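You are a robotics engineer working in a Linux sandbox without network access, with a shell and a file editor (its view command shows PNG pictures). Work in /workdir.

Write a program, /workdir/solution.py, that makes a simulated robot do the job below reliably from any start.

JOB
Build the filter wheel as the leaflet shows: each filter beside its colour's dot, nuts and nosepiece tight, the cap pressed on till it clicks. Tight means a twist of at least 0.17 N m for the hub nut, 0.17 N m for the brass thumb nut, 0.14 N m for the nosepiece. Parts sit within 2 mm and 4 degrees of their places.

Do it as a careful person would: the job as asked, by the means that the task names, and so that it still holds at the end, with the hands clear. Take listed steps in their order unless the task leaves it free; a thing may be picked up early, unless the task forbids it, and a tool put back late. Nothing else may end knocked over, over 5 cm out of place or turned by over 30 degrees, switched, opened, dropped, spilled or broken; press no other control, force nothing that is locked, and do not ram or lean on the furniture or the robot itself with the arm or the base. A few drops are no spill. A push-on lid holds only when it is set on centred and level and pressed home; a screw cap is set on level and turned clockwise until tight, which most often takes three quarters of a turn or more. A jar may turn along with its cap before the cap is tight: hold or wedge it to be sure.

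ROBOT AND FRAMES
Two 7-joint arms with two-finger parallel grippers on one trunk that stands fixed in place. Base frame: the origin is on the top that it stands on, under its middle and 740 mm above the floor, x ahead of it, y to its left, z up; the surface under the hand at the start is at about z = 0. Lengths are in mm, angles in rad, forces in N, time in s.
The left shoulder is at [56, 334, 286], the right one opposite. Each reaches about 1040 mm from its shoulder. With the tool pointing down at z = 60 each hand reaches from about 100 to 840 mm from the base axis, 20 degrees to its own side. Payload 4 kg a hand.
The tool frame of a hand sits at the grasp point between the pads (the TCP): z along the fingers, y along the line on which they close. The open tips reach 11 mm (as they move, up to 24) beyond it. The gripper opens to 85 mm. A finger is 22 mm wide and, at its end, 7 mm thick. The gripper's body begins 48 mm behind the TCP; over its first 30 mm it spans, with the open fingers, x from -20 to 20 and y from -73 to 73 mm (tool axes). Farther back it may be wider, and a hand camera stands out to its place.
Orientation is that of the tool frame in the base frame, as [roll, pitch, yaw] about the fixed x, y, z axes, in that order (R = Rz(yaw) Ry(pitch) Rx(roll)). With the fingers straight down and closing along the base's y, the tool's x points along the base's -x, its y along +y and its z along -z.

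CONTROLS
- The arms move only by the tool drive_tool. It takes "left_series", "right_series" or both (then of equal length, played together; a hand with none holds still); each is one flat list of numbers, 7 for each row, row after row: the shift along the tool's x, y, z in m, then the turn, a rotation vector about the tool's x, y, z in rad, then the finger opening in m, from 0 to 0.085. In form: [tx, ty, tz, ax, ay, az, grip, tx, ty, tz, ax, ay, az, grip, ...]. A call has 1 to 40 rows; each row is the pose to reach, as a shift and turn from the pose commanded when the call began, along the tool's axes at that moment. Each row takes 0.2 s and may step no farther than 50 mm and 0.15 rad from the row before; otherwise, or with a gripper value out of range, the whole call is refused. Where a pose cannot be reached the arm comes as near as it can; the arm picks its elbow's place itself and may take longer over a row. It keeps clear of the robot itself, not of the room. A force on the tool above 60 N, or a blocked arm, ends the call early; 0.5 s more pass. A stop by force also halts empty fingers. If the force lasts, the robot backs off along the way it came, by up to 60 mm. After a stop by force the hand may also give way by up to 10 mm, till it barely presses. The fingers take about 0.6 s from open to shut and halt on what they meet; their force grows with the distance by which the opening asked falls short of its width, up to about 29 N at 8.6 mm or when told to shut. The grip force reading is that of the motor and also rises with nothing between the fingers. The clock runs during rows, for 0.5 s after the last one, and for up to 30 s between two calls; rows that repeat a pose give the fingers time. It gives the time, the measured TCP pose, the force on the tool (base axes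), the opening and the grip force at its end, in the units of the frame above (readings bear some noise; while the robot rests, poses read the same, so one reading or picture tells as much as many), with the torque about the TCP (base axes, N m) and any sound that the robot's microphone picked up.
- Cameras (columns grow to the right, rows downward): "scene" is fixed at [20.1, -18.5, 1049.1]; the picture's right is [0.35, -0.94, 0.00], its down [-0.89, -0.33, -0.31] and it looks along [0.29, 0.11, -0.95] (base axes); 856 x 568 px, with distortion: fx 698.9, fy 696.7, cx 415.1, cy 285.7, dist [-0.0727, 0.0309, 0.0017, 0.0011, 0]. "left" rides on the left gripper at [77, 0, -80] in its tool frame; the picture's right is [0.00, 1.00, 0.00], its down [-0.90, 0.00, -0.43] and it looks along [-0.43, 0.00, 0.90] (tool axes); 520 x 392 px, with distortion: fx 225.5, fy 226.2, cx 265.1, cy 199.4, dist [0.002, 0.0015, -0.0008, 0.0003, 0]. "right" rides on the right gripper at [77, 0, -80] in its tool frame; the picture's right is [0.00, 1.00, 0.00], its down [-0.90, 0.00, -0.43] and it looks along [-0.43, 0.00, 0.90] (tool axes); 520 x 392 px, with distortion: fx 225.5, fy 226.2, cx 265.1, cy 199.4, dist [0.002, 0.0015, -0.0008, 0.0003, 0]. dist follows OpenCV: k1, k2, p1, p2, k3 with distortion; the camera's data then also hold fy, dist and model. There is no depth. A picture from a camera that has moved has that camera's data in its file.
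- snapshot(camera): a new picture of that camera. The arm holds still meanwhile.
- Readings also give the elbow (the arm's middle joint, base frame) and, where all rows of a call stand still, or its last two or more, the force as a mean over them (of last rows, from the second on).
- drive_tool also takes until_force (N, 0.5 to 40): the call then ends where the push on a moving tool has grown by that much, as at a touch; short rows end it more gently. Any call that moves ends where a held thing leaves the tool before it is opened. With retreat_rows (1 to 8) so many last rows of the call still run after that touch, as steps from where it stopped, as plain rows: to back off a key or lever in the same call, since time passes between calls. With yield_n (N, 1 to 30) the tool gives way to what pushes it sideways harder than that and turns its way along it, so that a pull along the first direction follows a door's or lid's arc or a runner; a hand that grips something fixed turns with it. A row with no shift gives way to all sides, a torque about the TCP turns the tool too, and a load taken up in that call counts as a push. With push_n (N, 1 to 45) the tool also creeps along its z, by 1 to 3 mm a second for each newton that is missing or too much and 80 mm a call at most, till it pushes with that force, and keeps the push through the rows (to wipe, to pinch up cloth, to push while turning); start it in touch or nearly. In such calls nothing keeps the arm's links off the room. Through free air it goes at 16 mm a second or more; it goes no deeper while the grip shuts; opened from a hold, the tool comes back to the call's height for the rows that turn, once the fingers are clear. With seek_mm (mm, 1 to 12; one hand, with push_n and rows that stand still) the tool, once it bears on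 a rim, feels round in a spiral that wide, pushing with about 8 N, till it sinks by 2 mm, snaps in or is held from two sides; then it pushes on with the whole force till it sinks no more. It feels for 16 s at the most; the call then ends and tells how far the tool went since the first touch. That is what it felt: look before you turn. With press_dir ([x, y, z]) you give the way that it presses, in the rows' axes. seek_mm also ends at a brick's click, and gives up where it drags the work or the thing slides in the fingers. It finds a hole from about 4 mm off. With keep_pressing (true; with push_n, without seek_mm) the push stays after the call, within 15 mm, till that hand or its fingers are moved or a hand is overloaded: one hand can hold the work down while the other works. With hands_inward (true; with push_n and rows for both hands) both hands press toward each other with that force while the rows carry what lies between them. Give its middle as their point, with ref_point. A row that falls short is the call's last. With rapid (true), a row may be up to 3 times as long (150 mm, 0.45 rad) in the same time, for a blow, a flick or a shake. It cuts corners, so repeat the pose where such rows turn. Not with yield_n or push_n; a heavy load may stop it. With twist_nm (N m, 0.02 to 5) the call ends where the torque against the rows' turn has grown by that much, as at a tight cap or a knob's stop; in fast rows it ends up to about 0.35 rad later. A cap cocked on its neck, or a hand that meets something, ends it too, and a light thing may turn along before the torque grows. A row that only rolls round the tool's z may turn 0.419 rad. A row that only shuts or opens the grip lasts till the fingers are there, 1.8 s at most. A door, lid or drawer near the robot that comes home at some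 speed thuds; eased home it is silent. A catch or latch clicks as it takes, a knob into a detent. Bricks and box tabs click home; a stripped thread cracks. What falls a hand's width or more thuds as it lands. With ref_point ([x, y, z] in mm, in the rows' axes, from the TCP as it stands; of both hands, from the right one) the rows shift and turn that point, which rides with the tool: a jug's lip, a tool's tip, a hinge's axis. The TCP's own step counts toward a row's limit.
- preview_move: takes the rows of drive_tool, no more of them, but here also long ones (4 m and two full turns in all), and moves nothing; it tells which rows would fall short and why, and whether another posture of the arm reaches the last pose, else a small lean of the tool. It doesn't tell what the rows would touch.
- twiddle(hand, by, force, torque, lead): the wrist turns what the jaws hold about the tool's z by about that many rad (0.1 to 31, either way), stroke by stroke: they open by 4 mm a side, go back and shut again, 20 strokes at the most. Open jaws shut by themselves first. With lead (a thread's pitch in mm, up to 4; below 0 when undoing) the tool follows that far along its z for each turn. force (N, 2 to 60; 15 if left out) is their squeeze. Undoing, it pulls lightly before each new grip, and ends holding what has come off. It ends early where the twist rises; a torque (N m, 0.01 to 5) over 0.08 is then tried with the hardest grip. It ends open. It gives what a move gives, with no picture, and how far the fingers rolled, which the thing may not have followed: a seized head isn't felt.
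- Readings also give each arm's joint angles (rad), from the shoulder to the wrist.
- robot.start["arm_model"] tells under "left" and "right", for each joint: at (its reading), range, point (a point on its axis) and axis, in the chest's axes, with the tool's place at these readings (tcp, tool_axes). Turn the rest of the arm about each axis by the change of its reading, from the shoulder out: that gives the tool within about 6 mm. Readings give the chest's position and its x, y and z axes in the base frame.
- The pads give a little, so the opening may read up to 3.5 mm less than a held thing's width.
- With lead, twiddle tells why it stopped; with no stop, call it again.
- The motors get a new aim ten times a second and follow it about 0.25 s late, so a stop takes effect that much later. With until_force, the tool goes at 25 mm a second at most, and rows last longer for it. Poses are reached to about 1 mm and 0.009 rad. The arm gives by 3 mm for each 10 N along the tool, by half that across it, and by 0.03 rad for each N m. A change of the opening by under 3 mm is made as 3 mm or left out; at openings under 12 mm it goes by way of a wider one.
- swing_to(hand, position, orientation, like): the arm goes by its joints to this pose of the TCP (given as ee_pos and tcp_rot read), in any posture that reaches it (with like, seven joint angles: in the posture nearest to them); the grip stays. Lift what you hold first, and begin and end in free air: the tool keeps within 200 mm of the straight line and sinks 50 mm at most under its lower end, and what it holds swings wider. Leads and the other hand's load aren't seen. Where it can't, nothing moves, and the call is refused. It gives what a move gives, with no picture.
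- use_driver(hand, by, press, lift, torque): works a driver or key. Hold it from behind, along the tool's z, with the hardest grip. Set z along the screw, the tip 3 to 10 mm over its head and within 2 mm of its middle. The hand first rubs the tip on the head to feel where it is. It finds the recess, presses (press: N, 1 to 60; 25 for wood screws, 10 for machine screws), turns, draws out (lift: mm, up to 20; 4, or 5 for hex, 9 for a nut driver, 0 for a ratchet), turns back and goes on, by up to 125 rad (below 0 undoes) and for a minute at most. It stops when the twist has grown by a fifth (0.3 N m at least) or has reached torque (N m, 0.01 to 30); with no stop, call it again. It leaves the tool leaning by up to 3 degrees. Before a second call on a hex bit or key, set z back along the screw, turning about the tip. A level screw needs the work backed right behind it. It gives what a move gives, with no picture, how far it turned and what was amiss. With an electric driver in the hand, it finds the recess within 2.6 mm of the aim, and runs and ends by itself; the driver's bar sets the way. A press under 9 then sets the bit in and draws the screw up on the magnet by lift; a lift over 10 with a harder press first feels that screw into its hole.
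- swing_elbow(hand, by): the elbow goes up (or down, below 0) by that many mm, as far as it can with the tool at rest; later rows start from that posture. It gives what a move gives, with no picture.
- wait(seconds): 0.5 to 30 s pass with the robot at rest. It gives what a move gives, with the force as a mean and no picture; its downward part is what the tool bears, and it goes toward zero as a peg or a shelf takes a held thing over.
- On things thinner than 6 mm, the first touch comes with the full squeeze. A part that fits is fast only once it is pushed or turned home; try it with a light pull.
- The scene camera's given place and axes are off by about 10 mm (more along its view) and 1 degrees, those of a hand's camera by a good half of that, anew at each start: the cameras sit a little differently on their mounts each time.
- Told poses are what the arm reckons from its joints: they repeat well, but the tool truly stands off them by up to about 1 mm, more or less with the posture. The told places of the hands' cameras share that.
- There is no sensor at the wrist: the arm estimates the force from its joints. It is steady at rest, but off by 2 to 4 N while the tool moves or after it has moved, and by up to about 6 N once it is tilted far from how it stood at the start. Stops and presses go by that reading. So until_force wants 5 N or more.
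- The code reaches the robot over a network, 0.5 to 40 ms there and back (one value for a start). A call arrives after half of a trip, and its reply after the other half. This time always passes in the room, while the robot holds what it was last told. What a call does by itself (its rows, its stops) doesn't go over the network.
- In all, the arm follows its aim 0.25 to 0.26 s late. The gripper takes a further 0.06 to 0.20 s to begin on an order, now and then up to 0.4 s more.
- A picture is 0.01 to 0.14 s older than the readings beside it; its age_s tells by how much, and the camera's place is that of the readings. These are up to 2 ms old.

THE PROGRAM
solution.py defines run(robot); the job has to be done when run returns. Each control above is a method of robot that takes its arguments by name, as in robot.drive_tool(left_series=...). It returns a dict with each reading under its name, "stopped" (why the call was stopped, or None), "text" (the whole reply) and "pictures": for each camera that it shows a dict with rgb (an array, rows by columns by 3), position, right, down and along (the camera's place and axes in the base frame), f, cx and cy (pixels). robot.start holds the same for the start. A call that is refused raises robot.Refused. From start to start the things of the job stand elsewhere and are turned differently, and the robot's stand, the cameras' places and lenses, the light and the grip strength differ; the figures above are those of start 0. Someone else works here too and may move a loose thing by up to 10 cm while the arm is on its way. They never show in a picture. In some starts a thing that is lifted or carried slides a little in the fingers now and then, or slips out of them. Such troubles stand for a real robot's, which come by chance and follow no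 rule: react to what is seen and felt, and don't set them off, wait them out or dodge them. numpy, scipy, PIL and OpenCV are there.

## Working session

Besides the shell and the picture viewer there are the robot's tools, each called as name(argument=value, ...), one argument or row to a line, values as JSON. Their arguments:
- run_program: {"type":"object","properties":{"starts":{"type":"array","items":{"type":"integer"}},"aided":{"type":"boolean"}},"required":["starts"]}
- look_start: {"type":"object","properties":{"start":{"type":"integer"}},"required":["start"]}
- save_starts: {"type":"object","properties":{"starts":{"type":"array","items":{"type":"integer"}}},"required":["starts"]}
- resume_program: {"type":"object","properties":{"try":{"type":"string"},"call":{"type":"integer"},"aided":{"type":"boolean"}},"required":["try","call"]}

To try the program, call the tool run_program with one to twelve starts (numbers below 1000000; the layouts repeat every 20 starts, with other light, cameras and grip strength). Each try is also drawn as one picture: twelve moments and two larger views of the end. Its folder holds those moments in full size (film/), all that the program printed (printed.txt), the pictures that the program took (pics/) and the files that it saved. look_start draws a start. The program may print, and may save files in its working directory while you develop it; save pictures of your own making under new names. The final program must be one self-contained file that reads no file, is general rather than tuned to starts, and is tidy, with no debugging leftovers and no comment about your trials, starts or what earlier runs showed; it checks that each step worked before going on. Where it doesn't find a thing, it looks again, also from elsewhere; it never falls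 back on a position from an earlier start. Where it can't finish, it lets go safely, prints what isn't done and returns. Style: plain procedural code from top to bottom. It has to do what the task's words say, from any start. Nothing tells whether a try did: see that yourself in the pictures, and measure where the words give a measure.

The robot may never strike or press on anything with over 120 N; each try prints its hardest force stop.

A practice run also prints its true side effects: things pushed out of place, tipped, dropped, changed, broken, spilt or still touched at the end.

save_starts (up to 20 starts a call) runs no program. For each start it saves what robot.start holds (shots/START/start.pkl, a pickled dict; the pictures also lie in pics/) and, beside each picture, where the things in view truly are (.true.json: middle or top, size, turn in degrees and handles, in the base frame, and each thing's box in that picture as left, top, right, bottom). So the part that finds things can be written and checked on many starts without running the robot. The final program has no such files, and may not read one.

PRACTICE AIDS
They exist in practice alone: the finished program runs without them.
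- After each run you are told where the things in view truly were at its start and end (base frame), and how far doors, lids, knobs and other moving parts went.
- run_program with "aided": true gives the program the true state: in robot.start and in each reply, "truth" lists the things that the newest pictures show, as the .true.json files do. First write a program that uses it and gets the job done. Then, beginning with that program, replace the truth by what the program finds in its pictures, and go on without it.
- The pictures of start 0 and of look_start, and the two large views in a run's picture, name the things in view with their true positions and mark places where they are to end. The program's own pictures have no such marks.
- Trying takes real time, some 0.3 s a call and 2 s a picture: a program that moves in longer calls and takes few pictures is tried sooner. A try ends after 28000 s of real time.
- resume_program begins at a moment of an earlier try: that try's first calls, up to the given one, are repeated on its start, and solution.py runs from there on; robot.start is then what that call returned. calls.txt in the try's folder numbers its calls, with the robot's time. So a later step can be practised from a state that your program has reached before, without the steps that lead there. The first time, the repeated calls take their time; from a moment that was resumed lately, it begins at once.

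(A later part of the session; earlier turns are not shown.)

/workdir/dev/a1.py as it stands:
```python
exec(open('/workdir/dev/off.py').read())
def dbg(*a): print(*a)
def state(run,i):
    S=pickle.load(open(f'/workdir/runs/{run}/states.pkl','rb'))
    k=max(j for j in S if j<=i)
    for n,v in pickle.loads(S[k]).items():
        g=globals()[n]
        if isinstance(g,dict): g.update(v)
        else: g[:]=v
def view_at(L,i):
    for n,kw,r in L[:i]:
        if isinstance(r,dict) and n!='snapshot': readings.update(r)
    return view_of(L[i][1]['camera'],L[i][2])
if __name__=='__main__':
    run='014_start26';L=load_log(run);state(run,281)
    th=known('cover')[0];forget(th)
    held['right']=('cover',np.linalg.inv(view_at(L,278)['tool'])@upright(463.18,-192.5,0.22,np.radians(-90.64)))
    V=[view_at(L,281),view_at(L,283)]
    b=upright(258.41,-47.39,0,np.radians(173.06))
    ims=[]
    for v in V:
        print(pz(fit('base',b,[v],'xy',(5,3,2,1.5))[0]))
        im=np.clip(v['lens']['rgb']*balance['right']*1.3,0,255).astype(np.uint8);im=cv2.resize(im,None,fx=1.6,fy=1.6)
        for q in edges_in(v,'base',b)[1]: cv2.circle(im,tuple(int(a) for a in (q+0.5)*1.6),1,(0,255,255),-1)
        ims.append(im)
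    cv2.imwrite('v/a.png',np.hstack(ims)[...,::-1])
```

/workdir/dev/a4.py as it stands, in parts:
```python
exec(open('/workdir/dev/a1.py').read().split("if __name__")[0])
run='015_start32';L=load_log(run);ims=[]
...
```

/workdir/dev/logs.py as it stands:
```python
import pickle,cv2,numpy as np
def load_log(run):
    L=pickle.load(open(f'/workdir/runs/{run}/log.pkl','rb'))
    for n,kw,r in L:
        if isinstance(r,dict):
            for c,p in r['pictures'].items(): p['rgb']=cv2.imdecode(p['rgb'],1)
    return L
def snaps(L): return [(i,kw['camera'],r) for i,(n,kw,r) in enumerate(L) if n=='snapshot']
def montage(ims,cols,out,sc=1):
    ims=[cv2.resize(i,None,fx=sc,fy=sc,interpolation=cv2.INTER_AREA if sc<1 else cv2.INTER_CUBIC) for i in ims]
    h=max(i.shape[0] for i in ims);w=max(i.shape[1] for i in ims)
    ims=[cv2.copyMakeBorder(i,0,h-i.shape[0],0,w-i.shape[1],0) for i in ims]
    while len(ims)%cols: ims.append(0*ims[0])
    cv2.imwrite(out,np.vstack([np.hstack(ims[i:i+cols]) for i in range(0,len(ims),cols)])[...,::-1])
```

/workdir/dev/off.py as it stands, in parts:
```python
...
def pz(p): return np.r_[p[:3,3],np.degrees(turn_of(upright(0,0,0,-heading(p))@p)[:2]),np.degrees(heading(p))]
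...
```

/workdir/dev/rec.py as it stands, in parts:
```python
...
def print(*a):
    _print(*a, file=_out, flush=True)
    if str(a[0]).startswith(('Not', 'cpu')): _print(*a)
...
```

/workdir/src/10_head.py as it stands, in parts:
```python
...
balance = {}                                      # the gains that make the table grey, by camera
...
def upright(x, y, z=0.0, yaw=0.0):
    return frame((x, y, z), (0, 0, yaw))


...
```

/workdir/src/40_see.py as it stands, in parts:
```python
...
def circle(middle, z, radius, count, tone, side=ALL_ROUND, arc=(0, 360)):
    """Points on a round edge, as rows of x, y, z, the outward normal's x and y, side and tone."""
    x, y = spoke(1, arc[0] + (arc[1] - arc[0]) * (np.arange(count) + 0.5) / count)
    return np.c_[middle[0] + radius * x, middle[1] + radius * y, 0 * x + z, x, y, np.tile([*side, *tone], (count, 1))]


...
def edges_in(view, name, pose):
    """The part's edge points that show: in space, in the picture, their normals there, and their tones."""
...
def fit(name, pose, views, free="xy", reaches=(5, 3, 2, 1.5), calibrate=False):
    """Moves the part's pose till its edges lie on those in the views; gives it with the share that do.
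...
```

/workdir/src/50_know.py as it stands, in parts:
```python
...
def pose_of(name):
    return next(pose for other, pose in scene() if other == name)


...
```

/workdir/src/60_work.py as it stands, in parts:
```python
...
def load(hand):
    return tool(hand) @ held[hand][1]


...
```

```bash
cd /workdir && grep -n -A22 "===== thumb nut" runs/016_start36/debug.txt | cut -c1-190 | head -60; echo; grep -n -A30 "===== nosepiece" runs/016_start27/debug.txt | cut -c1-190 | head -70
```

```text
163:[240] ===== thumb nut right 2.87 lean 0.0 twist 0.1 spot None
164-[242]  look1 [ 365.57 -199.01    0.      0.      0.      0.  ] 0.93
165-[244]    z thumb nut [ 365.46 -198.68   -0.22] 0.0
166-[244]  look2 [ 365.51 -198.67   -0.11    0.      0.      0.  ] 0.78
167-[247]  shut thumb nut 21.6 28.5 [-0.51  0.   26.41] [ 0.24 -0.25  0.  ] 0.76
168-[250]    in hand [ 0.19 -0.13  0.   -0.   -0.    0.  ] 0.72 21.6
169-[250]  ref1 base [245.56   9.08   0.     0.     0.   163.84] 0.83
170-[252]    in hand [ 0.03 -0.19 -0.   -0.    0.   -0.  ] 0.69 21.6
171-[252]    z base [243.39  11.4    3.34] 0.0
172-[252]  ref2 base [243.25  10.13   0.6    0.     0.   163.99] 0.43
173-[256]    lined up 3 [  -0.07    0.73   13.89    0.11   -0.2  -120.73]
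174-   #257 drive_tool t=402.7 stopped in row 7 (right hand): force
175-[257]  down 0 [  -0.29    0.77   10.09    0.11   -0.2  -120.73] [0.6, -1.2, 0.3]
176-   #258 drive_tool t=404.1 stopped in row 4 (right hand): force
177-[258]  down 1 [  -0.26    0.67   10.09    0.11   -0.2  -120.73] [0.7, -0.9, 0.2]
178-   #259 drive_tool t=415.2 the right tool went since the first touch: [2.8, -1.9, -5.2] | stopped in row 2 (right hand): it sank and bears again, or is held from two sides; the commanded
179-[259]  down 2 [  -3.34    1.49    4.89    0.33   -0.8  -120.85] [0.3, 0.6, 1.0]
180-[264]  placed thumb nut [-3.37  1.57  4.12  0.    0.   -0.  ] 0.85
181-[264] state kept
182:[264] ===== thumb nut right 6.1 lean 0.1 twist -0.11 spot [ 370. -100.]
183-[266]  look1 [ 287.21 -368.39    0.      0.      0.      0.  ] 0.88
184-[268]    z thumb nut [ 287.09 -368.14   -0.81] 0.0
185-[268]  look2 [ 287.28 -368.21   -0.4     0.      0.      0.  ] 0.85
186-[271]  shut thumb nut 21.6 29.1 [ 2.66  0.   27.88] [-0.75 -0.17  0.08] 0.66
187-   #274 drive_tool t=437.9 stopped in row 9 (right hand): force
188-[274]  set down [ 369.59 -100.58   -0.6     0.11   -0.03   45.14] False
189:[276] ===== thumb nut left 2.17 lean 0.0 twist 0.17 spot None
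190-[279]  look1 [ 369.7  -100.09    0.      0.      0.     45.14] 0.93
191-[281]    z thumb nut [ 369.7  -100.09    0.41] 0.0
192-[281]  look2 [ 369.64 -100.06    0.21    0.      0.     45.14] 0.88
193-[284]  shut thumb nut 21.6 28.8 [-0.62  0.   26.69] [ 0.44 -0.43  0.  ] 0.62
194-[287]    in hand [ 0.09  0.1   0.   -0.    0.    0.  ] 0.7 21.6
195-[287]  ref1 base [245.35   8.35   0.     0.     0.   163.72] 0.82
196-[289]    in hand [ 0.06  0.04  0.   -0.    0.    0.  ] 0.72 21.6
197-[289]    z base [245.34   8.31   0.01] 0.0
198-[289]  ref2 base [245.33   8.3    0.     0.     0.   163.83] 0.88
199-[293]    lined up 3 [ -0.21   0.39  14.3   -0.06   0.18 -90.04]
200-   #294 drive_tool t=467.8 stopped in row 7 (left hand): force
201-[294]  down 0 [ -0.27   0.27   6.2   -0.06   0.18 -90.04] [0.9, -0.5, -2.0]
202-[299]  placed thumb nut [-0.55 -0.17  4.61  0.    0.   -0.  ] 0.9
203-[299] state kept
204-[299] ===== nosepiece left 1.91 lean 0.0 twist -1.0 spot None
205-[301]  look1 [499.37 316.08   0.     0.     0.     0.  ] 0.87
206-[303]    z nosepiece [499.28 316.05  -0.14] 0.0
207-[303]  look2 [499.29 316.03  -0.07   0.     0.     0.  ] 0.85
208-[306]  shut nosepiece 30.8 28.8 [ 0.09  0.   48.87] [-0.15 -0.45 -0.  ] 0.82
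209-[309]    in hand [ 0.03 -0.02  0.    0.    0.    0.  ] 0.77 30.8
210-[309]  ref1 base [246.01   8.02   0.     0.     0.   163.65] 0.9
211-[309]  ref1 cover [246.5    8.45  18.02   0.     0.   163.43] 0.88

208:[304] ===== nosepiece left 1.07 lean 0.0 twist 0.96 spot None
209-[308]  look1 [537.75 375.52   0.     0.     0.     0.  ] 0.66
210-[310]    z nosepiece [537.57 375.48  -1.32] 0.0
211-[310]  look2 [537.67 375.84  -0.6    0.     0.     0.  ] 0.81
212-[313]  shut nosepiece 31.3 25.6 [-0.81  0.   48.  ] [0.08 0.29 0.  ] 0.83
213-[316]    in hand [-0.04 -0.01  0.    0.   -0.   -0.  ] 0.87 31.3
214-[316]  ref1 base [413.69 -10.33   0.     0.     0.   -94.49] 0.69
215-[316]  ref1 cover [413.98 -10.06  18.03   0.     0.   -94.47] 0.9
216-[318]    in hand [ 0.44  1.4   0.    0.   -0.   -0.  ] 0.84 30.8
217-[318]  AMISS
218-   #320 drive_tool t=493.5 stopped in row 8 (left hand): force
219-[320]  set down [ 269.56    0.41    1.3    -0.02   -0.04 -117.8 ] False
220:[322] ===== nosepiece left 0.75 lean 0.0 twist 0.0 spot None
221-[324]  look1 [ 270.01    1.3     0.      0.      0.   -117.8 ] 0.39
222-[326] found nosepiece [269.64   0.71   0.     0.     0.     0.  ] 0.92
223:[326] ===== nosepiece left 0.76 lean 0.0 twist -0.04 spot None
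224-[328]  look1 [269.85   1.01   0.     0.     0.     0.  ] 0.39
225-[330] found nosepiece [269.75   0.68   0.     0.     0.     0.  ] 0.92
226:[330] ===== nosepiece left 0.76 lean 0.0 twist -0.04 spot None
227-[332]  look1 [269.46   1.32   0.     0.     0.     0.  ] 0.46
228-[334]    z nosepiece [269.14   1.02  -1.53] 0.0
229-[334]  look2 [269.39   0.57  -0.6    0.     0.     0.  ] 0.62
230-[337]  shut nosepiece 30.8 25.5 [-0.31  0.   48.8 ] [-0.13 -0.02 -0.  ] 0.78
231-[340]    in hand [ 0.02  0.01  0.   -0.   -0.    0.  ] 0.9 30.8
232-[340]  ref1 base [413.74 -10.57   0.     0.     0.   -94.44] 0.73
233-[340]  ref1 cover [414.04 -10.33  18.03   0.     0.   -94.49] 0.95
234-[342]    in hand [ 0.01 -0.03  0.    0.    0.   -0.  ] 0.88 30.8
235-[342]    z cover [413.94 -10.15  17.53] 18.03
236-[342]  ref2 cover [413.94 -10.16  17.78   0.     0.   -94.26] 0.93
237-[343]    lined up 1 [  0.2   -0.14   5.32  -0.18  -0.04 134.77]
238-   #344 drive_tool t=519.3 stopped in row 8 (left hand): force
239-[344]  down 0 [  0.25   0.07  -0.58  -0.08   0.02 134.77] [-0.2, -1.0, 0.8]
240-[349]  placed nosepiece [ 0.08 -0.56 -1.51  0.    0.   -0.  ] 0.77
241-[349] state kept
242-[349] ===== cap right 1.54 lean 0.0 twist -0.17 spot None
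243-[352]  look1 [ 408.9  -366.92    0.      0.      0.      0.  ] 0.93
244-[354]    z cap [ 408.83 -366.98   -0.63] 0.0
245-[354]  look2 [ 408.92 -367.     -0.32    0.      0.      0.  ] 0.86
246-[357]  shut cap 38.1 25.6 [-0.33  0.   26.12] [ 0.46  0.3  -0.  ] 0.53
247-[360]    in hand [-1.91  0.5   0.    0.   -0.   -0.  ] 0.48 37.6
248-[360]  AMISS
249-   #361 drive_tool t=548.4 stopped in row 9 (right hand): the held thing left the tool; the commanded pose is now the measured one
250-[361]  set down [269.84 -40.19  15.28   0.     0.    69.67] True
251-[365] found cap [300.36 -38.54   0.     0.     0.     0.  ] 0.93
252-[365] ===== cap left 2.05 lean 0.0 twist 0.48 spot None
253-[368]  look1 [300.07 -39.23   0.     0.     0.     0.  ] 0.93
254-[370]    z cap [300.05 -39.14  -0.71] 0.0
255-[370]  look2 [300.11 -39.19  -0.36   0.     0.     0.  ] 0.91
256-[373]  shut cap 38.1 25.8 [-0.04  0.   25.96] [ 0.85 -0.2  -0.  ] 0.48
```

```bash
cd /workdir && cat dev/off.py && cat > dev/a5.py <<'E'
exec(open('/workdir/dev/a1.py').read().split("if __name__")[0])
def draw(v,items,fx=1.6):
    im=np.clip(v['lens']['rgb']*balance[v['hand']]*1.3,0,255).astype(np.uint8);im=cv2.resize(im,None,fx=fx,fy=fx,interpolation=cv2.INTER_CUBIC)
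    for n,p in items:
        for q in edges_in(v,n,p)[1]: cv2.circle(im,tuple(int(a) for a in (q+0.5)*fx),1,(0,255,255),-1)
    return im
if __name__=='__main__':
    run='016_start36';L=load_log(run);state(run,250)
    b=pose_of('base');ims=[]
    for i in (250,252):
        v=view_at(L,i);ims.append(draw(v,[('base',b)]))
        for n in ('base','cover'): print(i,n,pz(fit(n,pose_of(n),[v],'xy',(5,3,2,1.5))[0]),fit(n,pose_of(n),[v],'xy',(5,3,2,1.5))[1],len(edges_in(v,n,pose_of(n))[0]))
    run='016_start27';L=load_log(run);state(run,324)
    v=view_at(L,324);p=upright(269.64,0.71);a=draw(v,[('nosepiece',p)]);b2=draw(v,[])
    cv2.imwrite('v/a.png',np.vstack([np.hstack(ims),np.hstack([a,b2])])[...,::-1])
E
python3 dev/a5.py
```

```text
import glob,sys,time
np_=None
for f in sorted(glob.glob('/workdir/src/[1-8]*.py')): exec(open(f).read())
exec(open('/workdir/dev/logs.py').read())
np.set_printoptions(precision=2,suppress=True,linewidth=170)
NAMES={'drive base':'base','filter carousel':'carousel','black keeper plate':'keeper','red wheel cover':'cover','brass thumb nut':'thumb nut','yellow dust cap':'cap'}
class Fake:
    def __init__(s,r): s.r=r
    def snapshot(s,camera): return s.r
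def view_of(c,r): return look(Fake(r),c)
def reset():
    balance.clear();things.clear();fitted.clear()
    mount.clear()
    for h in HANDS: held[h]=None
def truths(L):
    T=[]
    for n,kw,r in L:
        if isinstance(r,dict):
            for t in r.get('truth',[]) or []:
                nm=NAMES.get(t['name'],t['name'])
                if nm in BULK and not any(a==nm and (nm!='thumb nut' or np.hypot(*(p[:2,3]-t['centre'][:2]))<20) for a,p in T):
                    T.append((nm,upright(t['centre'][0],t['centre'][1],0,np.radians(t['yaw']))))
    return T
def overlay(view,name,pose,sc=4,half=None,gain=1.0):
    P,uv,n,tones=edges_in(view,name,pose)
    allp=project(view,apply(pose,EDGES[name][:,:3]))
    c=(allp.max(0)+allp.min(0))/2
    if half is None: half=int((allp.max(0)-allp.min(0)).max()/2+12)
    size=sc if sc>50 else 2*half*sc; s=size/(2*half)
    M=np.array([[s,0,size/2-s*c[0]],[0,s,size/2-s*c[1]]])
    im=cv2.warpAffine(np.clip(view['lens']['rgb']*balance[view['hand']]*gain,0,255).astype(np.uint8),M,(int(size),int(size)),flags=cv2.INTER_CUBIC)
    for q in uv: cv2.circle(im,tuple(int(a) for a in (M@[*q,1]*16).round()),16,(0,255,255),-1,cv2.LINE_AA,4)
    return im
def pz(p): return np.r_[p[:3,3],np.degrees(turn_of(upright(0,0,0,-heading(p))@p)[:2]),np.degrees(heading(p))]
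def pm(m): return np.r_[m[:3,3],np.degrees(turn_of(m))]
def views_of(L):
    V=[]
    for i,(n,kw,r) in enumerate(L):
        if not isinstance(r,dict): continue
        if n=='snapshot': v=view_of(kw['camera'],r);v['call']=i;V.append(v)
        else: note(r)
    return V
def old_view(f,hand):
    d=pickle.load(open(f,'rb'));T=np.eye(4);T[:3,3]=d['pose'][0];T[:3,:3]=d['pose'][1]
    readings.update({hand+'_ee_pos':T[:3,3],hand+'_tcp_rot':Rotation.from_matrix(T[:3,:3]).as_euler('xyz'),hand+'_opening':d['opening']})
    return view_of(hand,{'pictures':{hand:d}})
def old_views(tag,hand): return [old_view(f,hand) for f in sorted(glob.glob(f'/workdir/runs/005_start2/{tag}?.pkl'))]
250 base [245.55   9.09   0.     0.     0.   163.85] 0.8270553747812907 21
250 cover [246.07   8.9   18.02   0.     0.   163.74] 0.8159284332555782 164
252 base [246.17   7.94   0.     0.     0.   163.58] 0.7142857142857143 10
252 cover [246.33   7.94  18.02   0.     0.   163.08] 0.7979110213531673 141
```

View /workdir/v/a.png

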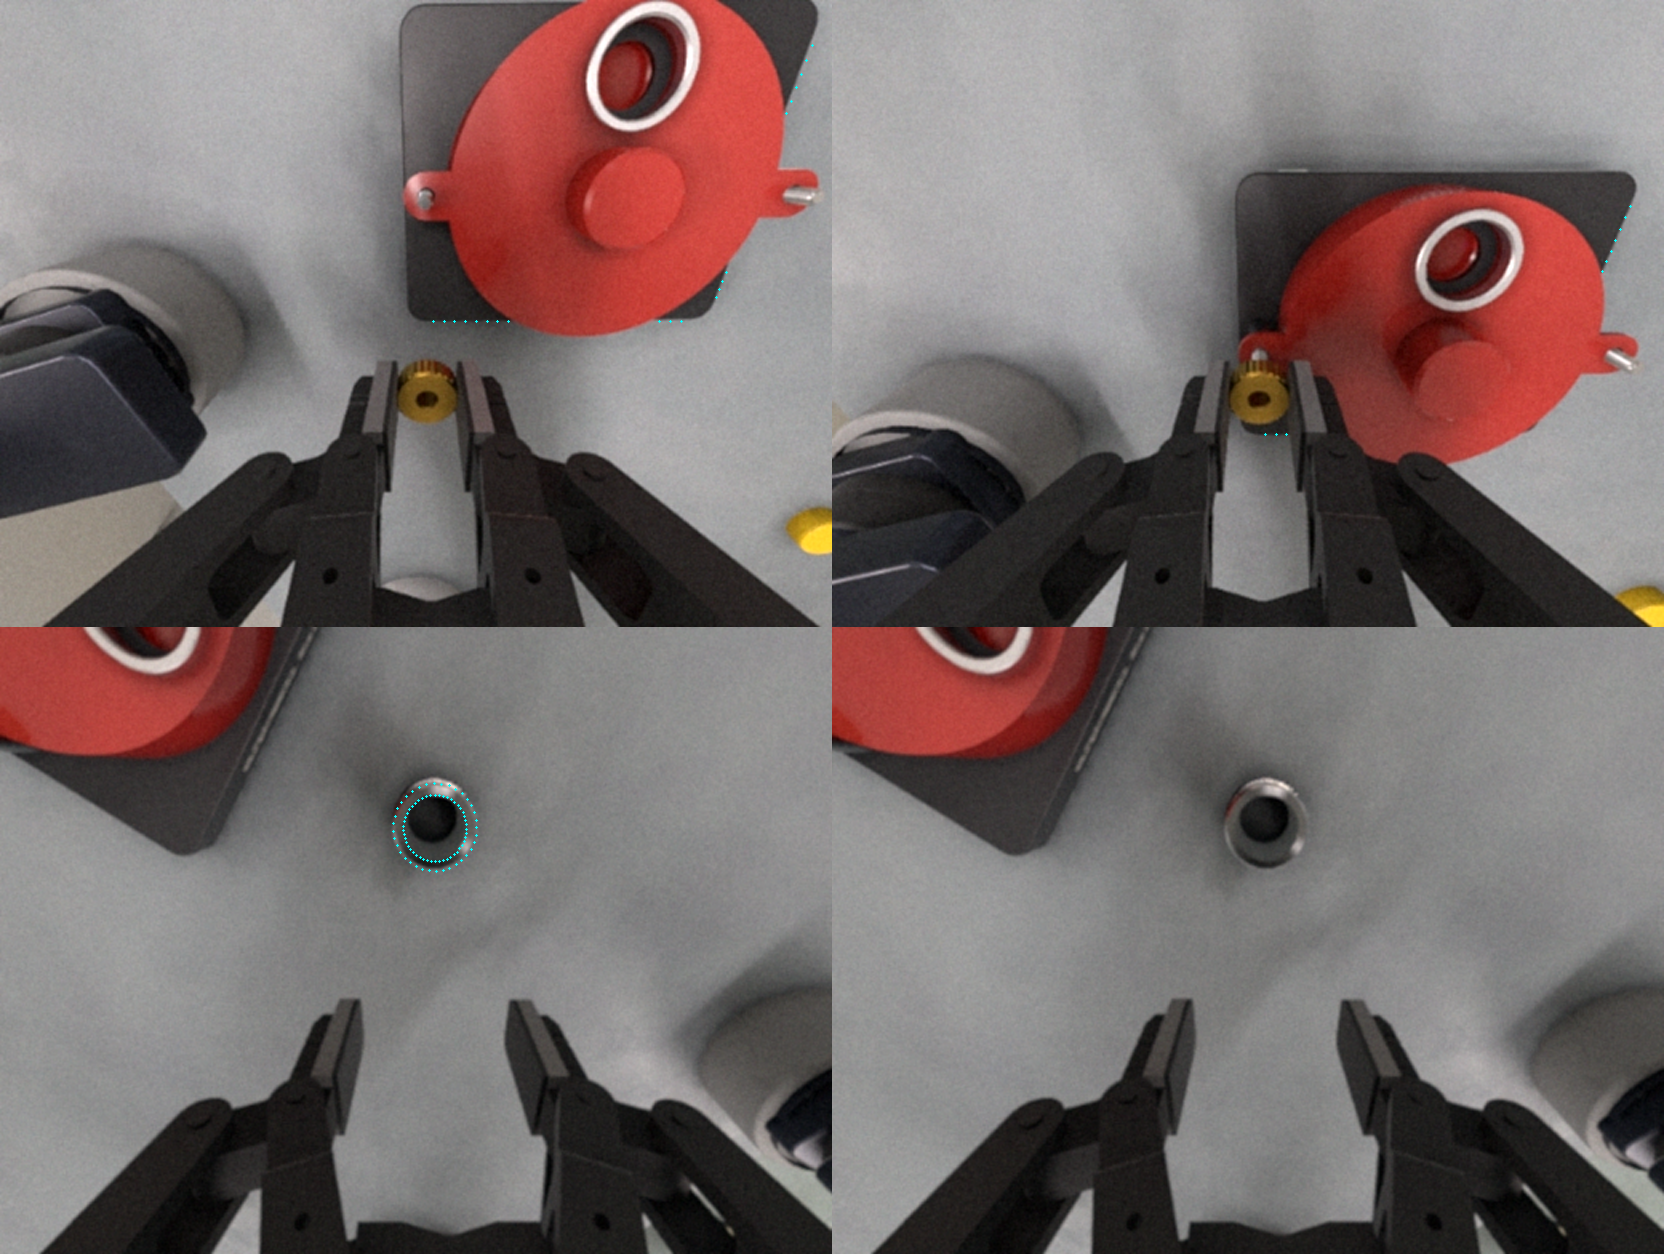

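```bash
cd /workdir && python3 - <<'E'
import glob,re,numpy as np,os,collections
np.set_printoptions(precision=2,suppress=True,linewidth=170)
D=collections.defaultdict(list)
for d in sorted(glob.glob('runs/01[456]*')):
    f=d+'/debug.txt' if os.path.exists(d+'/debug.txt') else d+'/printed.txt'
    cur=''
    for l in open(f):
        m=re.match(r'\[\d+\] ===== (.*?) (left|right)',l)
        if m: cur=re.sub(r'\w+ filter','filter',m.group(1))
        m=re.match(r'\[\d+\]\s+(placed|look1|look2|ref1|ref2|shut|in hand|down 0)(.*?)\[(.*)\] ?([\d.]*)',l)
        if m and m.group(1) in('placed',):
            v=[float(x) for x in m.group(3).split()];D[(m.group(1),cur)].append([np.hypot(v[0],v[1]),v[2],v[5],float(m.group(4))])
        elif m and m.group(1) in('look1','look2','ref1','ref2','in hand'):
            D[(m.group(1)+re.sub(r'\s+',' ',m.group(2)),cur)].append([float(m.group(4))])
        elif m and m.group(1)=='down 0':
            v=[float(x) for x in m.group(3).split(']')[0].split()];D[('down',cur)].append([v[2]])
for k in sorted(D):
    a=np.array(D[k]);print(k,len(a),'min',a.min(0),'p10',np.percentile(a,10,0),'med',np.median(a,0),'max',a.max(0))
E
grep -h -B1 -A1 twiddled runs/014_start26/printed.txt | cut -c1-260 | head -40
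```

```text
('down', 'cap') 22 min [1.19] p10 [1.38] med [1.83] max [9.05]
('down', 'carousel') 23 min [-0.69] p10 [-0.38] med [0.05] max [0.47]
('down', 'cover') 22 min [-0.61] p10 [-0.26] med [0.18] max [13.79]
('down', 'filter') 136 min [-1.84] p10 [-1.41] med [-0.94] max [2.32]
('down', 'hub nut') 2 min [5.41] p10 [5.45] med [5.61] max [5.8]
('down', 'keeper') 22 min [-0.34] p10 [-0.24] med [0.32] max [12.47]
('down', 'nosepiece') 22 min [-0.58] p10 [-0.51] med [-0.2] max [2.04]
('down', 'thumb nut') 44 min [0.58] p10 [5.44] med [5.84] max [10.09]
('in hand ', 'cap') 45 min [0.24] p10 [0.4] med [0.56] max [0.62]
('in hand ', 'carousel') 48 min [0.18] p10 [0.89] med [0.94] max [0.97]
('in hand ', 'cover') 46 min [0.34] p10 [0.73] med [0.87] max [0.93]
('in hand ', 'filter') 279 min [0.11] p10 [0.25] med [0.46] max [0.79]
('in hand ', 'hub nut') 4 min [0.54] p10 [0.59] med [0.71] max [0.78]
('in hand ', 'keeper') 44 min [0.32] p10 [0.39] med [0.58] max [0.83]
('in hand ', 'nosepiece') 46 min [0.55] p10 [0.72] med [0.84] max [0.91]
('in hand ', 'thumb nut') 89 min [0.35] p10 [0.57] med [0.69] max [0.81]
('look1 ', 'cap') 24 min [0.93] p10 [0.93] med [0.93] max [0.93]
('look1 ', 'carousel') 26 min [0.88] p10 [0.9] med [0.97] max [0.98]
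('look1 ', 'cover') 26 min [0.02] p10 [0.81] med [0.86] max [0.92]
('look1 ', 'filter') 164 min [0.66] p10 [0.84] med [0.92] max [0.92]
('look1 ', 'hub nut') 3 min [0.78] p10 [0.79] med [0.83] max [0.89]
('look1 ', 'keeper') 24 min [0.7] p10 [0.75] med [0.86] max [0.93]
('look1 ', 'nosepiece') 28 min [0.39] p10 [0.53] med [0.68] max [0.87]
('look1 ', 'thumb nut') 58 min [0.62] p10 [0.8] med [0.91] max [0.93]
('look2 ', 'cap') 24 min [0.83] p10 [0.86] med [0.89] max [0.94]
('look2 ', 'carousel') 25 min [0.86] p10 [0.89] med [0.97] max [0.99]
('look2 ', 'cover') 24 min [0.75] p10 [0.78] med [0.86] max [0.92]
('look2 ', 'filter') 155 min [0.59] p10 [0.72] med [0.82] max [0.95]
('look2 ', 'hub nut') 3 min [0.84] p10 [0.84] med [0.84] max [0.87]
('look2 ', 'keeper') 24 min [0.67] p10 [0.77] med [0.87] max [0.93]
('look2 ', 'nosepiece') 26 min [0.62] p10 [0.66] med [0.76] max [0.86]
('look2 ', 'thumb nut') 58 min [0.61] p10 [0.79] med [0.86] max [0.96]
('placed', 'cap') 22 min [ 0.07 -1.51  0.    0.79] p10 [0.21 0.38 0.   0.83] med [0.51 1.29 0.   0.88] max [1.06 1.92 0.   0.93]
('placed', 'carousel') 23 min [ 0.06 -0.99 -0.34  0.81] p10 [ 0.09 -0.45 -0.26  0.86] med [0.26 0.01 0.06 0.97] max [0.47 0.57 0.27 0.99]
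('placed', 'cover') 22 min [ 0.1  -1.02 -0.38  0.83] p10 [ 0.25 -0.84 -0.23  0.87] med [ 0.63 -0.26 -0.06  0.9 ] max [2.09 0.77 0.47 0.93]
('placed', 'filter') 136 min [ 0.11 -2.37  0.    0.51] p10 [ 0.31 -1.25  0.    0.83] med [ 0.71 -0.46  0.    0.92] max [2.68 1.67 0.   0.96]
('placed', 'hub nut') 2 min [ 0.08 -0.78  0.    0.88] p10 [ 0.1  -0.67  0.    0.88] med [ 0.2  -0.25  0.    0.9 ] max [0.31 0.29 0.   0.92]
('placed', 'keeper') 22 min [ 0.18 -1.23 -0.55  0.25] p10 [ 0.25 -0.72 -0.46  0.28] med [ 0.49 -0.42 -0.07  0.31] max [0.8  0.38 0.59 0.47]
('placed', 'nosepiece') 22 min [ 0.07 -1.51 -0.    0.72] p10 [ 0.15 -1.16  0.    0.74] med [ 0.54 -0.67  0.    0.84] max [ 1.01  0.49 -0.    0.94]
('placed', 'thumb nut') 44 min [ 0.08 -2.84 -0.    0.77] p10 [0.15 1.28 0.   0.8 ] med [0.32 5.41 0.   0.85] max [ 3.72  6.68 -0.    0.96]
('ref1 base ', 'cap') 22 min [0.7] p10 [0.8] med [0.9] max [0.94]
('ref1 base ', 'carousel') 24 min [0.88] p10 [0.89] med [0.93] max [0.97]
('ref1 base ', 'cover') 23 min [0.85] p10 [0.87] med [0.91] max [0.92]
('ref1 base ', 'filter') 138 min [0.55] p10 [0.78] med [0.92] max [0.95]
('ref1 base ', 'hub nut') 2 min [0.91] p10 [0.91] med [0.93] max [0.95]
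('ref1 base ', 'keeper') 22 min [0.85] p10 [0.88] med [0.91] max [0.93]
('ref1 base ', 'nosepiece') 23 min [0.69] p10 [0.73] med [0.9] max [0.93]
('ref1 base ', 'thumb nut') 44 min [0.47] p10 [0.78] med [0.82] max [0.91]
('ref1 carousel ', 'filter') 138 min [0.7] p10 [0.83] med [0.95] max [0.98]
('ref1 cover ', 'nosepiece') 23 min [0.83] p10 [0.88] med [0.92] max [0.96]
('ref1 nosepiece ', 'cap') 22 min [0.62] p10 [0.68] med [0.73] max [0.82]
('ref2 base ', 'carousel') 23 min [0.78] p10 [0.87] med [0.93] max [0.97]
('ref2 base ', 'cover') 22 min [0.64] p10 [0.89] med [0.93] max [0.96]
('ref2 base ', 'hub nut') 2 min [0.85] p10 [0.86] med [0.89] max [0.92]
('ref2 base ', 'keeper') 22 min [0.78] p10 [0.89] med [0.94] max [0.96]
('ref2 base ', 'thumb nut') 44 min [0.43] p10 [0.84] med [0.89] max [0.95]
('ref2 carousel ', 'filter') 136 min [0.64] p10 [0.83] med [0.95] max [0.99]
('ref2 cover ', 'nosepiece') 22 min [0.83] p10 [0.86] med [0.92] max [0.95]
('ref2 nosepiece ', 'cap') 22 min [0.67] p10 [0.68] med [0.74] max [0.84]
   #247 twiddle t=382.7 fingers rolled: 6.283 | strokes: 3
[247]  twiddled [  0.59   0.46   4.61   0.34   0.11 -15.07] 4.56 0
   #249 twiddle t=416.8 fingers rolled: 6.283 | strokes: 3
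[249]  twiddled [  0.36   0.21   3.61  -0.    -0.35 -15.41] 3.71 0
   #251 twiddle t=451.2 fingers rolled: 6.283 | strokes: 3
[251]  twiddled [  0.46   0.51   2.61   0.29   0.63 -15.7 ] 2.86 0
   #253 twiddle t=485.4 fingers rolled: 6.283 | strokes: 3
[253]  twiddled [  0.53   0.51   3.11   0.29  -0.01 -15.81] 2.01 0
   #255 twiddle t=520.0 fingers rolled: 6.283 | strokes: 3
[255]  twiddled [  0.69   0.11   1.81  -0.17  -0.7  -16.1 ] 1.16 0
   #257 twiddle t=554.5 fingers rolled: 6.283 | strokes: 3
[257]  twiddled [  0.61   0.79   0.52   0.52  -0.18 -15.81] 0.31 0
   #259 twiddle t=569.0 fingers rolled: 0.192 | strokes: 2 | stopped: the twist at the wrist rose to the torque asked for
[259]  twiddled [  0.66   0.35   0.41   0.11   0.11 -44.81] 0.29 1
   #261 twiddle t=623.4 fingers rolled: 6.283 | strokes: 6
[261]  twiddled [ -0.23  -0.77   0.71   0.11  -0.18 -45.03] 0 0
   #263 twiddle t=646.2 fingers rolled: 0.017 | strokes: 2 | stopped: the twist at the wrist rose to the torque asked for
[263]  twiddled [  0.41   0.13  -0.09  -0.06  -0.07 130.81] 0 1
   #265 twiddle t=675.3 fingers rolled: 3.508 | strokes: 4 | stopped: the twist at the wrist rose to the torque asked for
[265]  twiddled [ -0.37  -0.12   0.41  -0.11   0.23 102.62] 0 1
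   #267 twiddle t=688.5 fingers rolled: 0.017 | strokes: 2 | stopped: the twist at the wrist rose to the torque asked for
[267]  twiddled [ -0.08  -0.03   0.21  -0.11   0.11 101.76] 0 2
[271]  placed hub nut [-0.07  0.03  0.29  0.    0.   -0.  ] 0.92
--
   #312 twiddle t=777.0 fingers rolled: 6.283 | strokes: 4
[312]  twiddled [  0.14  -0.13   4.61   0.01  -0.46 179.62] 4.86 0
   #314 twiddle t=812.2 fingers rolled: 6.283 | strokes: 4
[314]  twiddled [  1.13  -0.19   3.61  -0.11   0.11 179.44] 4.01 0
   #316 twiddle t=846.9 fingers rolled: 6.283 | strokes: 4
[316]  twiddled [  0.8   -0.16   3.21  -0.23  -0.17 179.21] 3.16 0
   #318 twiddle t=881.9 fingers rolled: 6.283 | strokes: 4
[318]  twiddled [  0.77  -0.12   2.41   0.3    0.06 179.04] 2.31 0
   #320 twiddle t=916.7 fingers rolled: 6.283 | strokes: 4
[320]  twiddled [ -0.15  -0.06   0.21   0.35   0.06 178.81] 1.46 0
   #322 twiddle t=951.1 fingers rolled: 6.283 | strokes: 4
[322]  twiddled [  0.44   0.21   0.11   0.3    0.52 178.76] 0.61 0
   #324 twiddle t=964.8 fingers rolled: 0.367 | strokes: 2 | stopped: the twist at the wrist rose to the torque asked for
[324]  twiddled [  0.47   0.03   0.01   0.18   0.46 145.75] 0.56 1
   #326 twiddle t=978.3 fingers rolled: 0.035 | strokes: 2 | stopped: the twist at the wrist rose to the torque asked for
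[326]  twiddled [  0.18   0.36   0.11   0.     0.17 139.39] 0.56 2
```

```bash
cd /workdir && ls runs/014_start26 | head -20; cat runs/014_start26/result.txt 2>/dev/null | cut -c1-600 | head -40; grep -h "twiddle t=" runs/014_start34/printed.txt runs/014_start26/printed.txt | cut -c1-120 | awk '{print $1,$6,$9,$11}' | paste -sd' ' | fold -w 200; python3 - <<'E'
import pickle
L=pickle.load(open('/workdir/runs/014_start26/log.pkl','rb'))
for i in (259,261,263,265,267):
    r=L[i][2]
    print(i,L[i][1],{k:v for k,v in r.items() if k not in('truth','pictures','text') and ('wrist' in k or 'opening' in k or 'grip' in k or 'rot' in k) and k.startswith(L[i][1]['hand'])})
    print([ (t['name'],t['yaw'],t['centre'],{k:v for k,v in t.items() if k not in('name','centre','yaw','tilt','size','box','foot_top_z')}) for t in r.get('truth',[]) if t['name'] in('hub nut','drive base')])
print(L[267][2]['text'][:1500])
print(L[270][2].keys())
E
```

```text
calls.txt
film
film.png
log.pkl
pics
printed.txt
solution.py
states.pkl
#233 6.283 3  #235 6.283 3  #237 6.283 3  #239 6.283 3  #241 6.283 3  #243 6.283 3  #245 0.035 2 stopped: #247 0.035 2 stopped: #291 6.283 3  #293 6.283 3  #295 6.283 3  #297 6.283 3  #299 6.283 3  #3
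01 6.283 3  #303 0.716 3 stopped: #305 0.035 2 stopped: #342 6.283 4  #344 6.283 4  #346 6.283 4  #348 6.283 4  #350 6.283 4  #352 6.283 4  #354 0.035 2 stopped: #356 6.283 4  #358 0.279 2 stopped: #3
60 0.035 2 stopped: #382 6.283 3  #384 6.283 3  #386 5.655 4 stopped: #388 0.0 2 stopped: #247 6.283 3  #249 6.283 3  #251 6.283 3  #253 6.283 3  #255 6.283 3  #257 6.283 3  #259 0.192 2 stopped: #261
 6.283 6  #263 0.017 2 stopped: #265 3.508 4 stopped: #267 0.017 2 stopped: #312 6.283 4  #314 6.283 4  #316 6.283 4  #318 6.283 4  #320 6.283 4  #322 6.283 4  #324 0.367 2 stopped: #326 0.035 2 stopp
ed: #345 6.283 4  #347 6.283 4  #349 6.283 4  #351 6.283 4  #353 6.283 4  #355 6.283 4  #357 0.209 2 stopped: #359 6.283 6  #361 0.035 2 stopped: #363 0.541 2 stopped: #383 6.283 3  #385 6.283 3  #387
 5.637 4 stopped: #389 0.017 2 stopped:
259 {'hand': 'right', 'by': 6.283185307179586, 'force': 60, 'torque': 0.25, 'lead': 0.1} {'right_tcp_rot': [-3.14, 0.0, -2.475], 'right_wrist_force': [1.7, -0.8, 0.2], 'right_wrist_torque': [0.23, 0.16, -0.21], 'right_opening': 32.3, 'right_gripper_force': 0.0}
[('drive base', 173.0, [258.0, -47.0, 31.0], {}), ('hub nut', -153.0, [258.0, -47.0, 56.0], {})]
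261 {'hand': 'right', 'by': 6.283185307179586, 'force': 60, 'torque': 0.25, 'lead': 0.1} {'right_tcp_rot': [3.138, 0.0, -2.479], 'right_wrist_force': [0.6, 0.1, -0.5], 'right_wrist_torque': [-0.06, 0.02, -0.09], 'right_opening': 32.3, 'right_gripper_force': 0.0}
[('drive base', 173.0, [258.0, -47.0, 31.0], {}), ('hub nut', -156.0, [258.0, -47.0, 56.0], {})]
263 {'hand': 'right', 'by': 6.283185307179586, 'force': 60, 'torque': 0.25, 'lead': 0.1} {'right_tcp_rot': [3.14, 0.003, 0.59], 'right_wrist_force': [2.5, -1.0, 0.4], 'right_wrist_torque': [0.2, 0.33, -0.17], 'right_opening': 32.3, 'right_gripper_force': 0.1}
[('drive base', 173.0, [258.0, -47.0, 31.0], {}), ('hub nut', -156.0, [258.0, -47.0, 56.0], {})]
265 {'hand': 'right', 'by': 6.283185307179586, 'force': 60, 'torque': 0.25, 'lead': 0.1} {'right_tcp_rot': [-3.138, 0.004, 0.098], 'right_wrist_force': [1.1, -0.5, 0.2], 'right_wrist_torque': [0.13, 0.07, -0.08], 'right_opening': 32.3, 'right_gripper_force': 0.1}
[('drive base', 173.0, [258.0, -47.0, 31.0], {}), ('hub nut', -157.0, [258.0, -47.0, 56.0], {})]
267 {'hand': 'right', 'by': 6.283185307179586, 'force': 60, 'torque': 0.25, 'lead': 0.1} {'right_tcp_rot': [-3.14, 0.004, 0.083], 'right_wrist_force': [0.5, -0.6, 0.2], 'right_wrist_torque': [0.07, -0.01, -0.03], 'right_opening': 32.3, 'right_gripper_force': 0.0}
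[('drive base', 173.0, [258.0, -47.0, 31.0], {}), ('hub nut', -157.0, [258.0, -47.0, 56.0], {})]
time_s: 688.5
left_ee_pos: [300.9, 480.3, 168.9]
left_tcp_rot: [-3.14, -0.003, 0.398]
left_wrist_force: [0.0, 1.1, 1.4]
left_mean force: [-0.06, 1.09, 1.21]
left_wrist_torque: [-0.02, 0.05, -0.08]
left_opening: 35.6
left_gripper_force: 0.1
left_joint angles: [-0.12, 0.148, 0.499, 2.229, -0.101, 0.78, 0.288]
left_elbow: [123.8, 344.1, 700.9]
right_ee_pos: [258.1, -47.1, 77.5]
right_tcp_rot: [-3.14, 0.004, 0.083]
right_wrist_force: [0.5, -0.6, 0.2]
right_mean force: [0.57, -0.5, 0.18]
right_wrist_torque: [0.07, -0.01, -0.03]
right_opening: 32.3
right_gripper_force: 0.0
right_joint angles: [0.995, 0.469, 0.056, 2.157, -0.059, 0.517, -0.808]
right_elbow: [169.1, -173.1, 661.0]
chest position: [-0.0, 0.1, 285.8]
chest axes: [[1.0, 0.0, 0.0], [0.0, 1.0, 0.0], [0.0, 0.0, 1.0]]
fingers rolled: 0.017
strokes: 2
stopped: the twist at the wrist rose to the torque asked for
dict_keys(['stopped', 'text', 'time_s', 'left_ee_pos', 'left_tcp_rot', 'left_wrist_force', 'left_wrist_torque', 'left_opening', 'left_gripper_force', 'left_joint angles', 'left_elbow', 'right_ee_pos', 'right_tcp_rot', 'right_wrist_force', 'right_wrist_torque', 'right_opening', 'right_gripper_force', 'right_joint angles', 'right_elbow', "right joints allow a turn about the tool's z of", 'chest position', 'chest axes', 'truth', 'pictures'])
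```

```bash
cd /workdir && grep -h -B3 -A2 "robot's body\|short\|blocked\|REFUSED" runs/016_start*/debug.txt | grep -v "look\|   z \|in hand\|shut\|state kept\|placed\|ref[12]" | cut -c1-250 | head -50; python3 dev/p2.py 4 9 8 12 >/dev/null; sed -n 1,29p dev/p2.py | head -40
```

```text
[69] ===== red filter right 6.47 lean 0.0 twist -0.97 spot None
   #73 drive_tool t=154.7 right hand out of reach, approached as far as the arm can: row 5 (row 5: the arm would meet the robot's body; short by 12.0 mm and 0.0 rad)
[73] ===== red filter right 7.97 lean 0.0 twist 1.91 spot None
   #81 drive_tool t=168.8 right hand out of reach, approached as far as the arm can: row 4 (row 4: the arm would meet the robot's body; short by 4.0 mm and 0.0 rad)
[81] ===== red filter right 10.37 lean 0.0 twist -1.75 spot None
--
[156] ===== blue filter right 6.27 lean 0.0 twist -0.38 spot None
   #161 drive_tool t=272.3 right hand out of reach, approached as far as the arm can: row 3 (row 3: the arm would meet the robot's body; short by 4.0 mm and 0.0 rad)
[161] ===== blue filter right 9.2 lean 0.0 twist 2.24 spot None
   #166 drive_tool t=281.4 right hand out of reach, approached as far as the arm can: row 3 (row 3: the arm would meet the robot's body; short by 13.0 mm and 0.0 rad)
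[166] ===== blue filter right 9.86 lean 0.0 twist -1.43 spot None
exec(open('/workdir/dev/p1.py').read().split("if __name__")[0])
ims=[]
for s in [int(a) for a in sys.argv[1:]]:
    reset()
    for nm,p in layout(s): add_thing(nm,p)
    im=np.full((520,800,3),255,np.uint8);P=lambda q:(int(400-q[1]*0.72),int(510-q[0]*0.72))
    for x,y,r,_,_ in obstacles(): cv2.circle(im,P((x,y)),int(r*0.72),(150,150,150),1)
    out=[];t0=time.time()
    for step in STEPS:
        name=step[0]
        for k in range(4 if known(name) else 0):
            ch=[(*plan(t,seat_of(step)),t) for t in known(name)]
            (cost,hand,lean,take,give),spot,thing=min(ch,key=lambda c:c[0][0])
            g=grasp_pose(name,thing['pose'],take,lean);held[hand]=name,np.linalg.inv(g)@thing['pose'];opening[hand]=0;forget(thing)
            if spot is None:
                e=grasp_pose(name,seat_of(step),give);e=shifted(e,(0,0,max(headroom(hand,e),40)));e2=shifted(e,-60*e[:3,0]*(1,1,0));e=e2 if in_reach(hand,e2) else e
            else: e=shifted(grasp_pose(name,spot,give,lean),(0,0,14))
            way=low_route(hand,shifted(g,(0,0,15)),e)
            if way is None: out.append(name+' NONE')
            else:
                F=np.array([(w@held[hand][1])[:3,3] for w in way]);out.append('%s %d/%d'%(name.split()[0],(F[:,2]<22).sum(),len(F)))
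                assert max(np.linalg.norm(a[:3,3]-b[:3,3]) for a,b in zip(way,way[1:]))<48
                for f in F: cv2.circle(im,P(f),2,(0,150,0) if f[2]<22 else (230,150,0) if f[2]<40 else (255,0,0),-1)
            held[hand]=None
            if spot is None: break
            add_thing(name,upright(*spot[:2,3],0,heading(thing['pose'])+give-take))
        fitted.append((name,np.linalg.inv(pose_of('base'))@seat_of(step)))
    print(s,', '.join(out),round(time.time()-t0,1));ims.append(im)
montage(ims[:4],2,'v/a.png')
```

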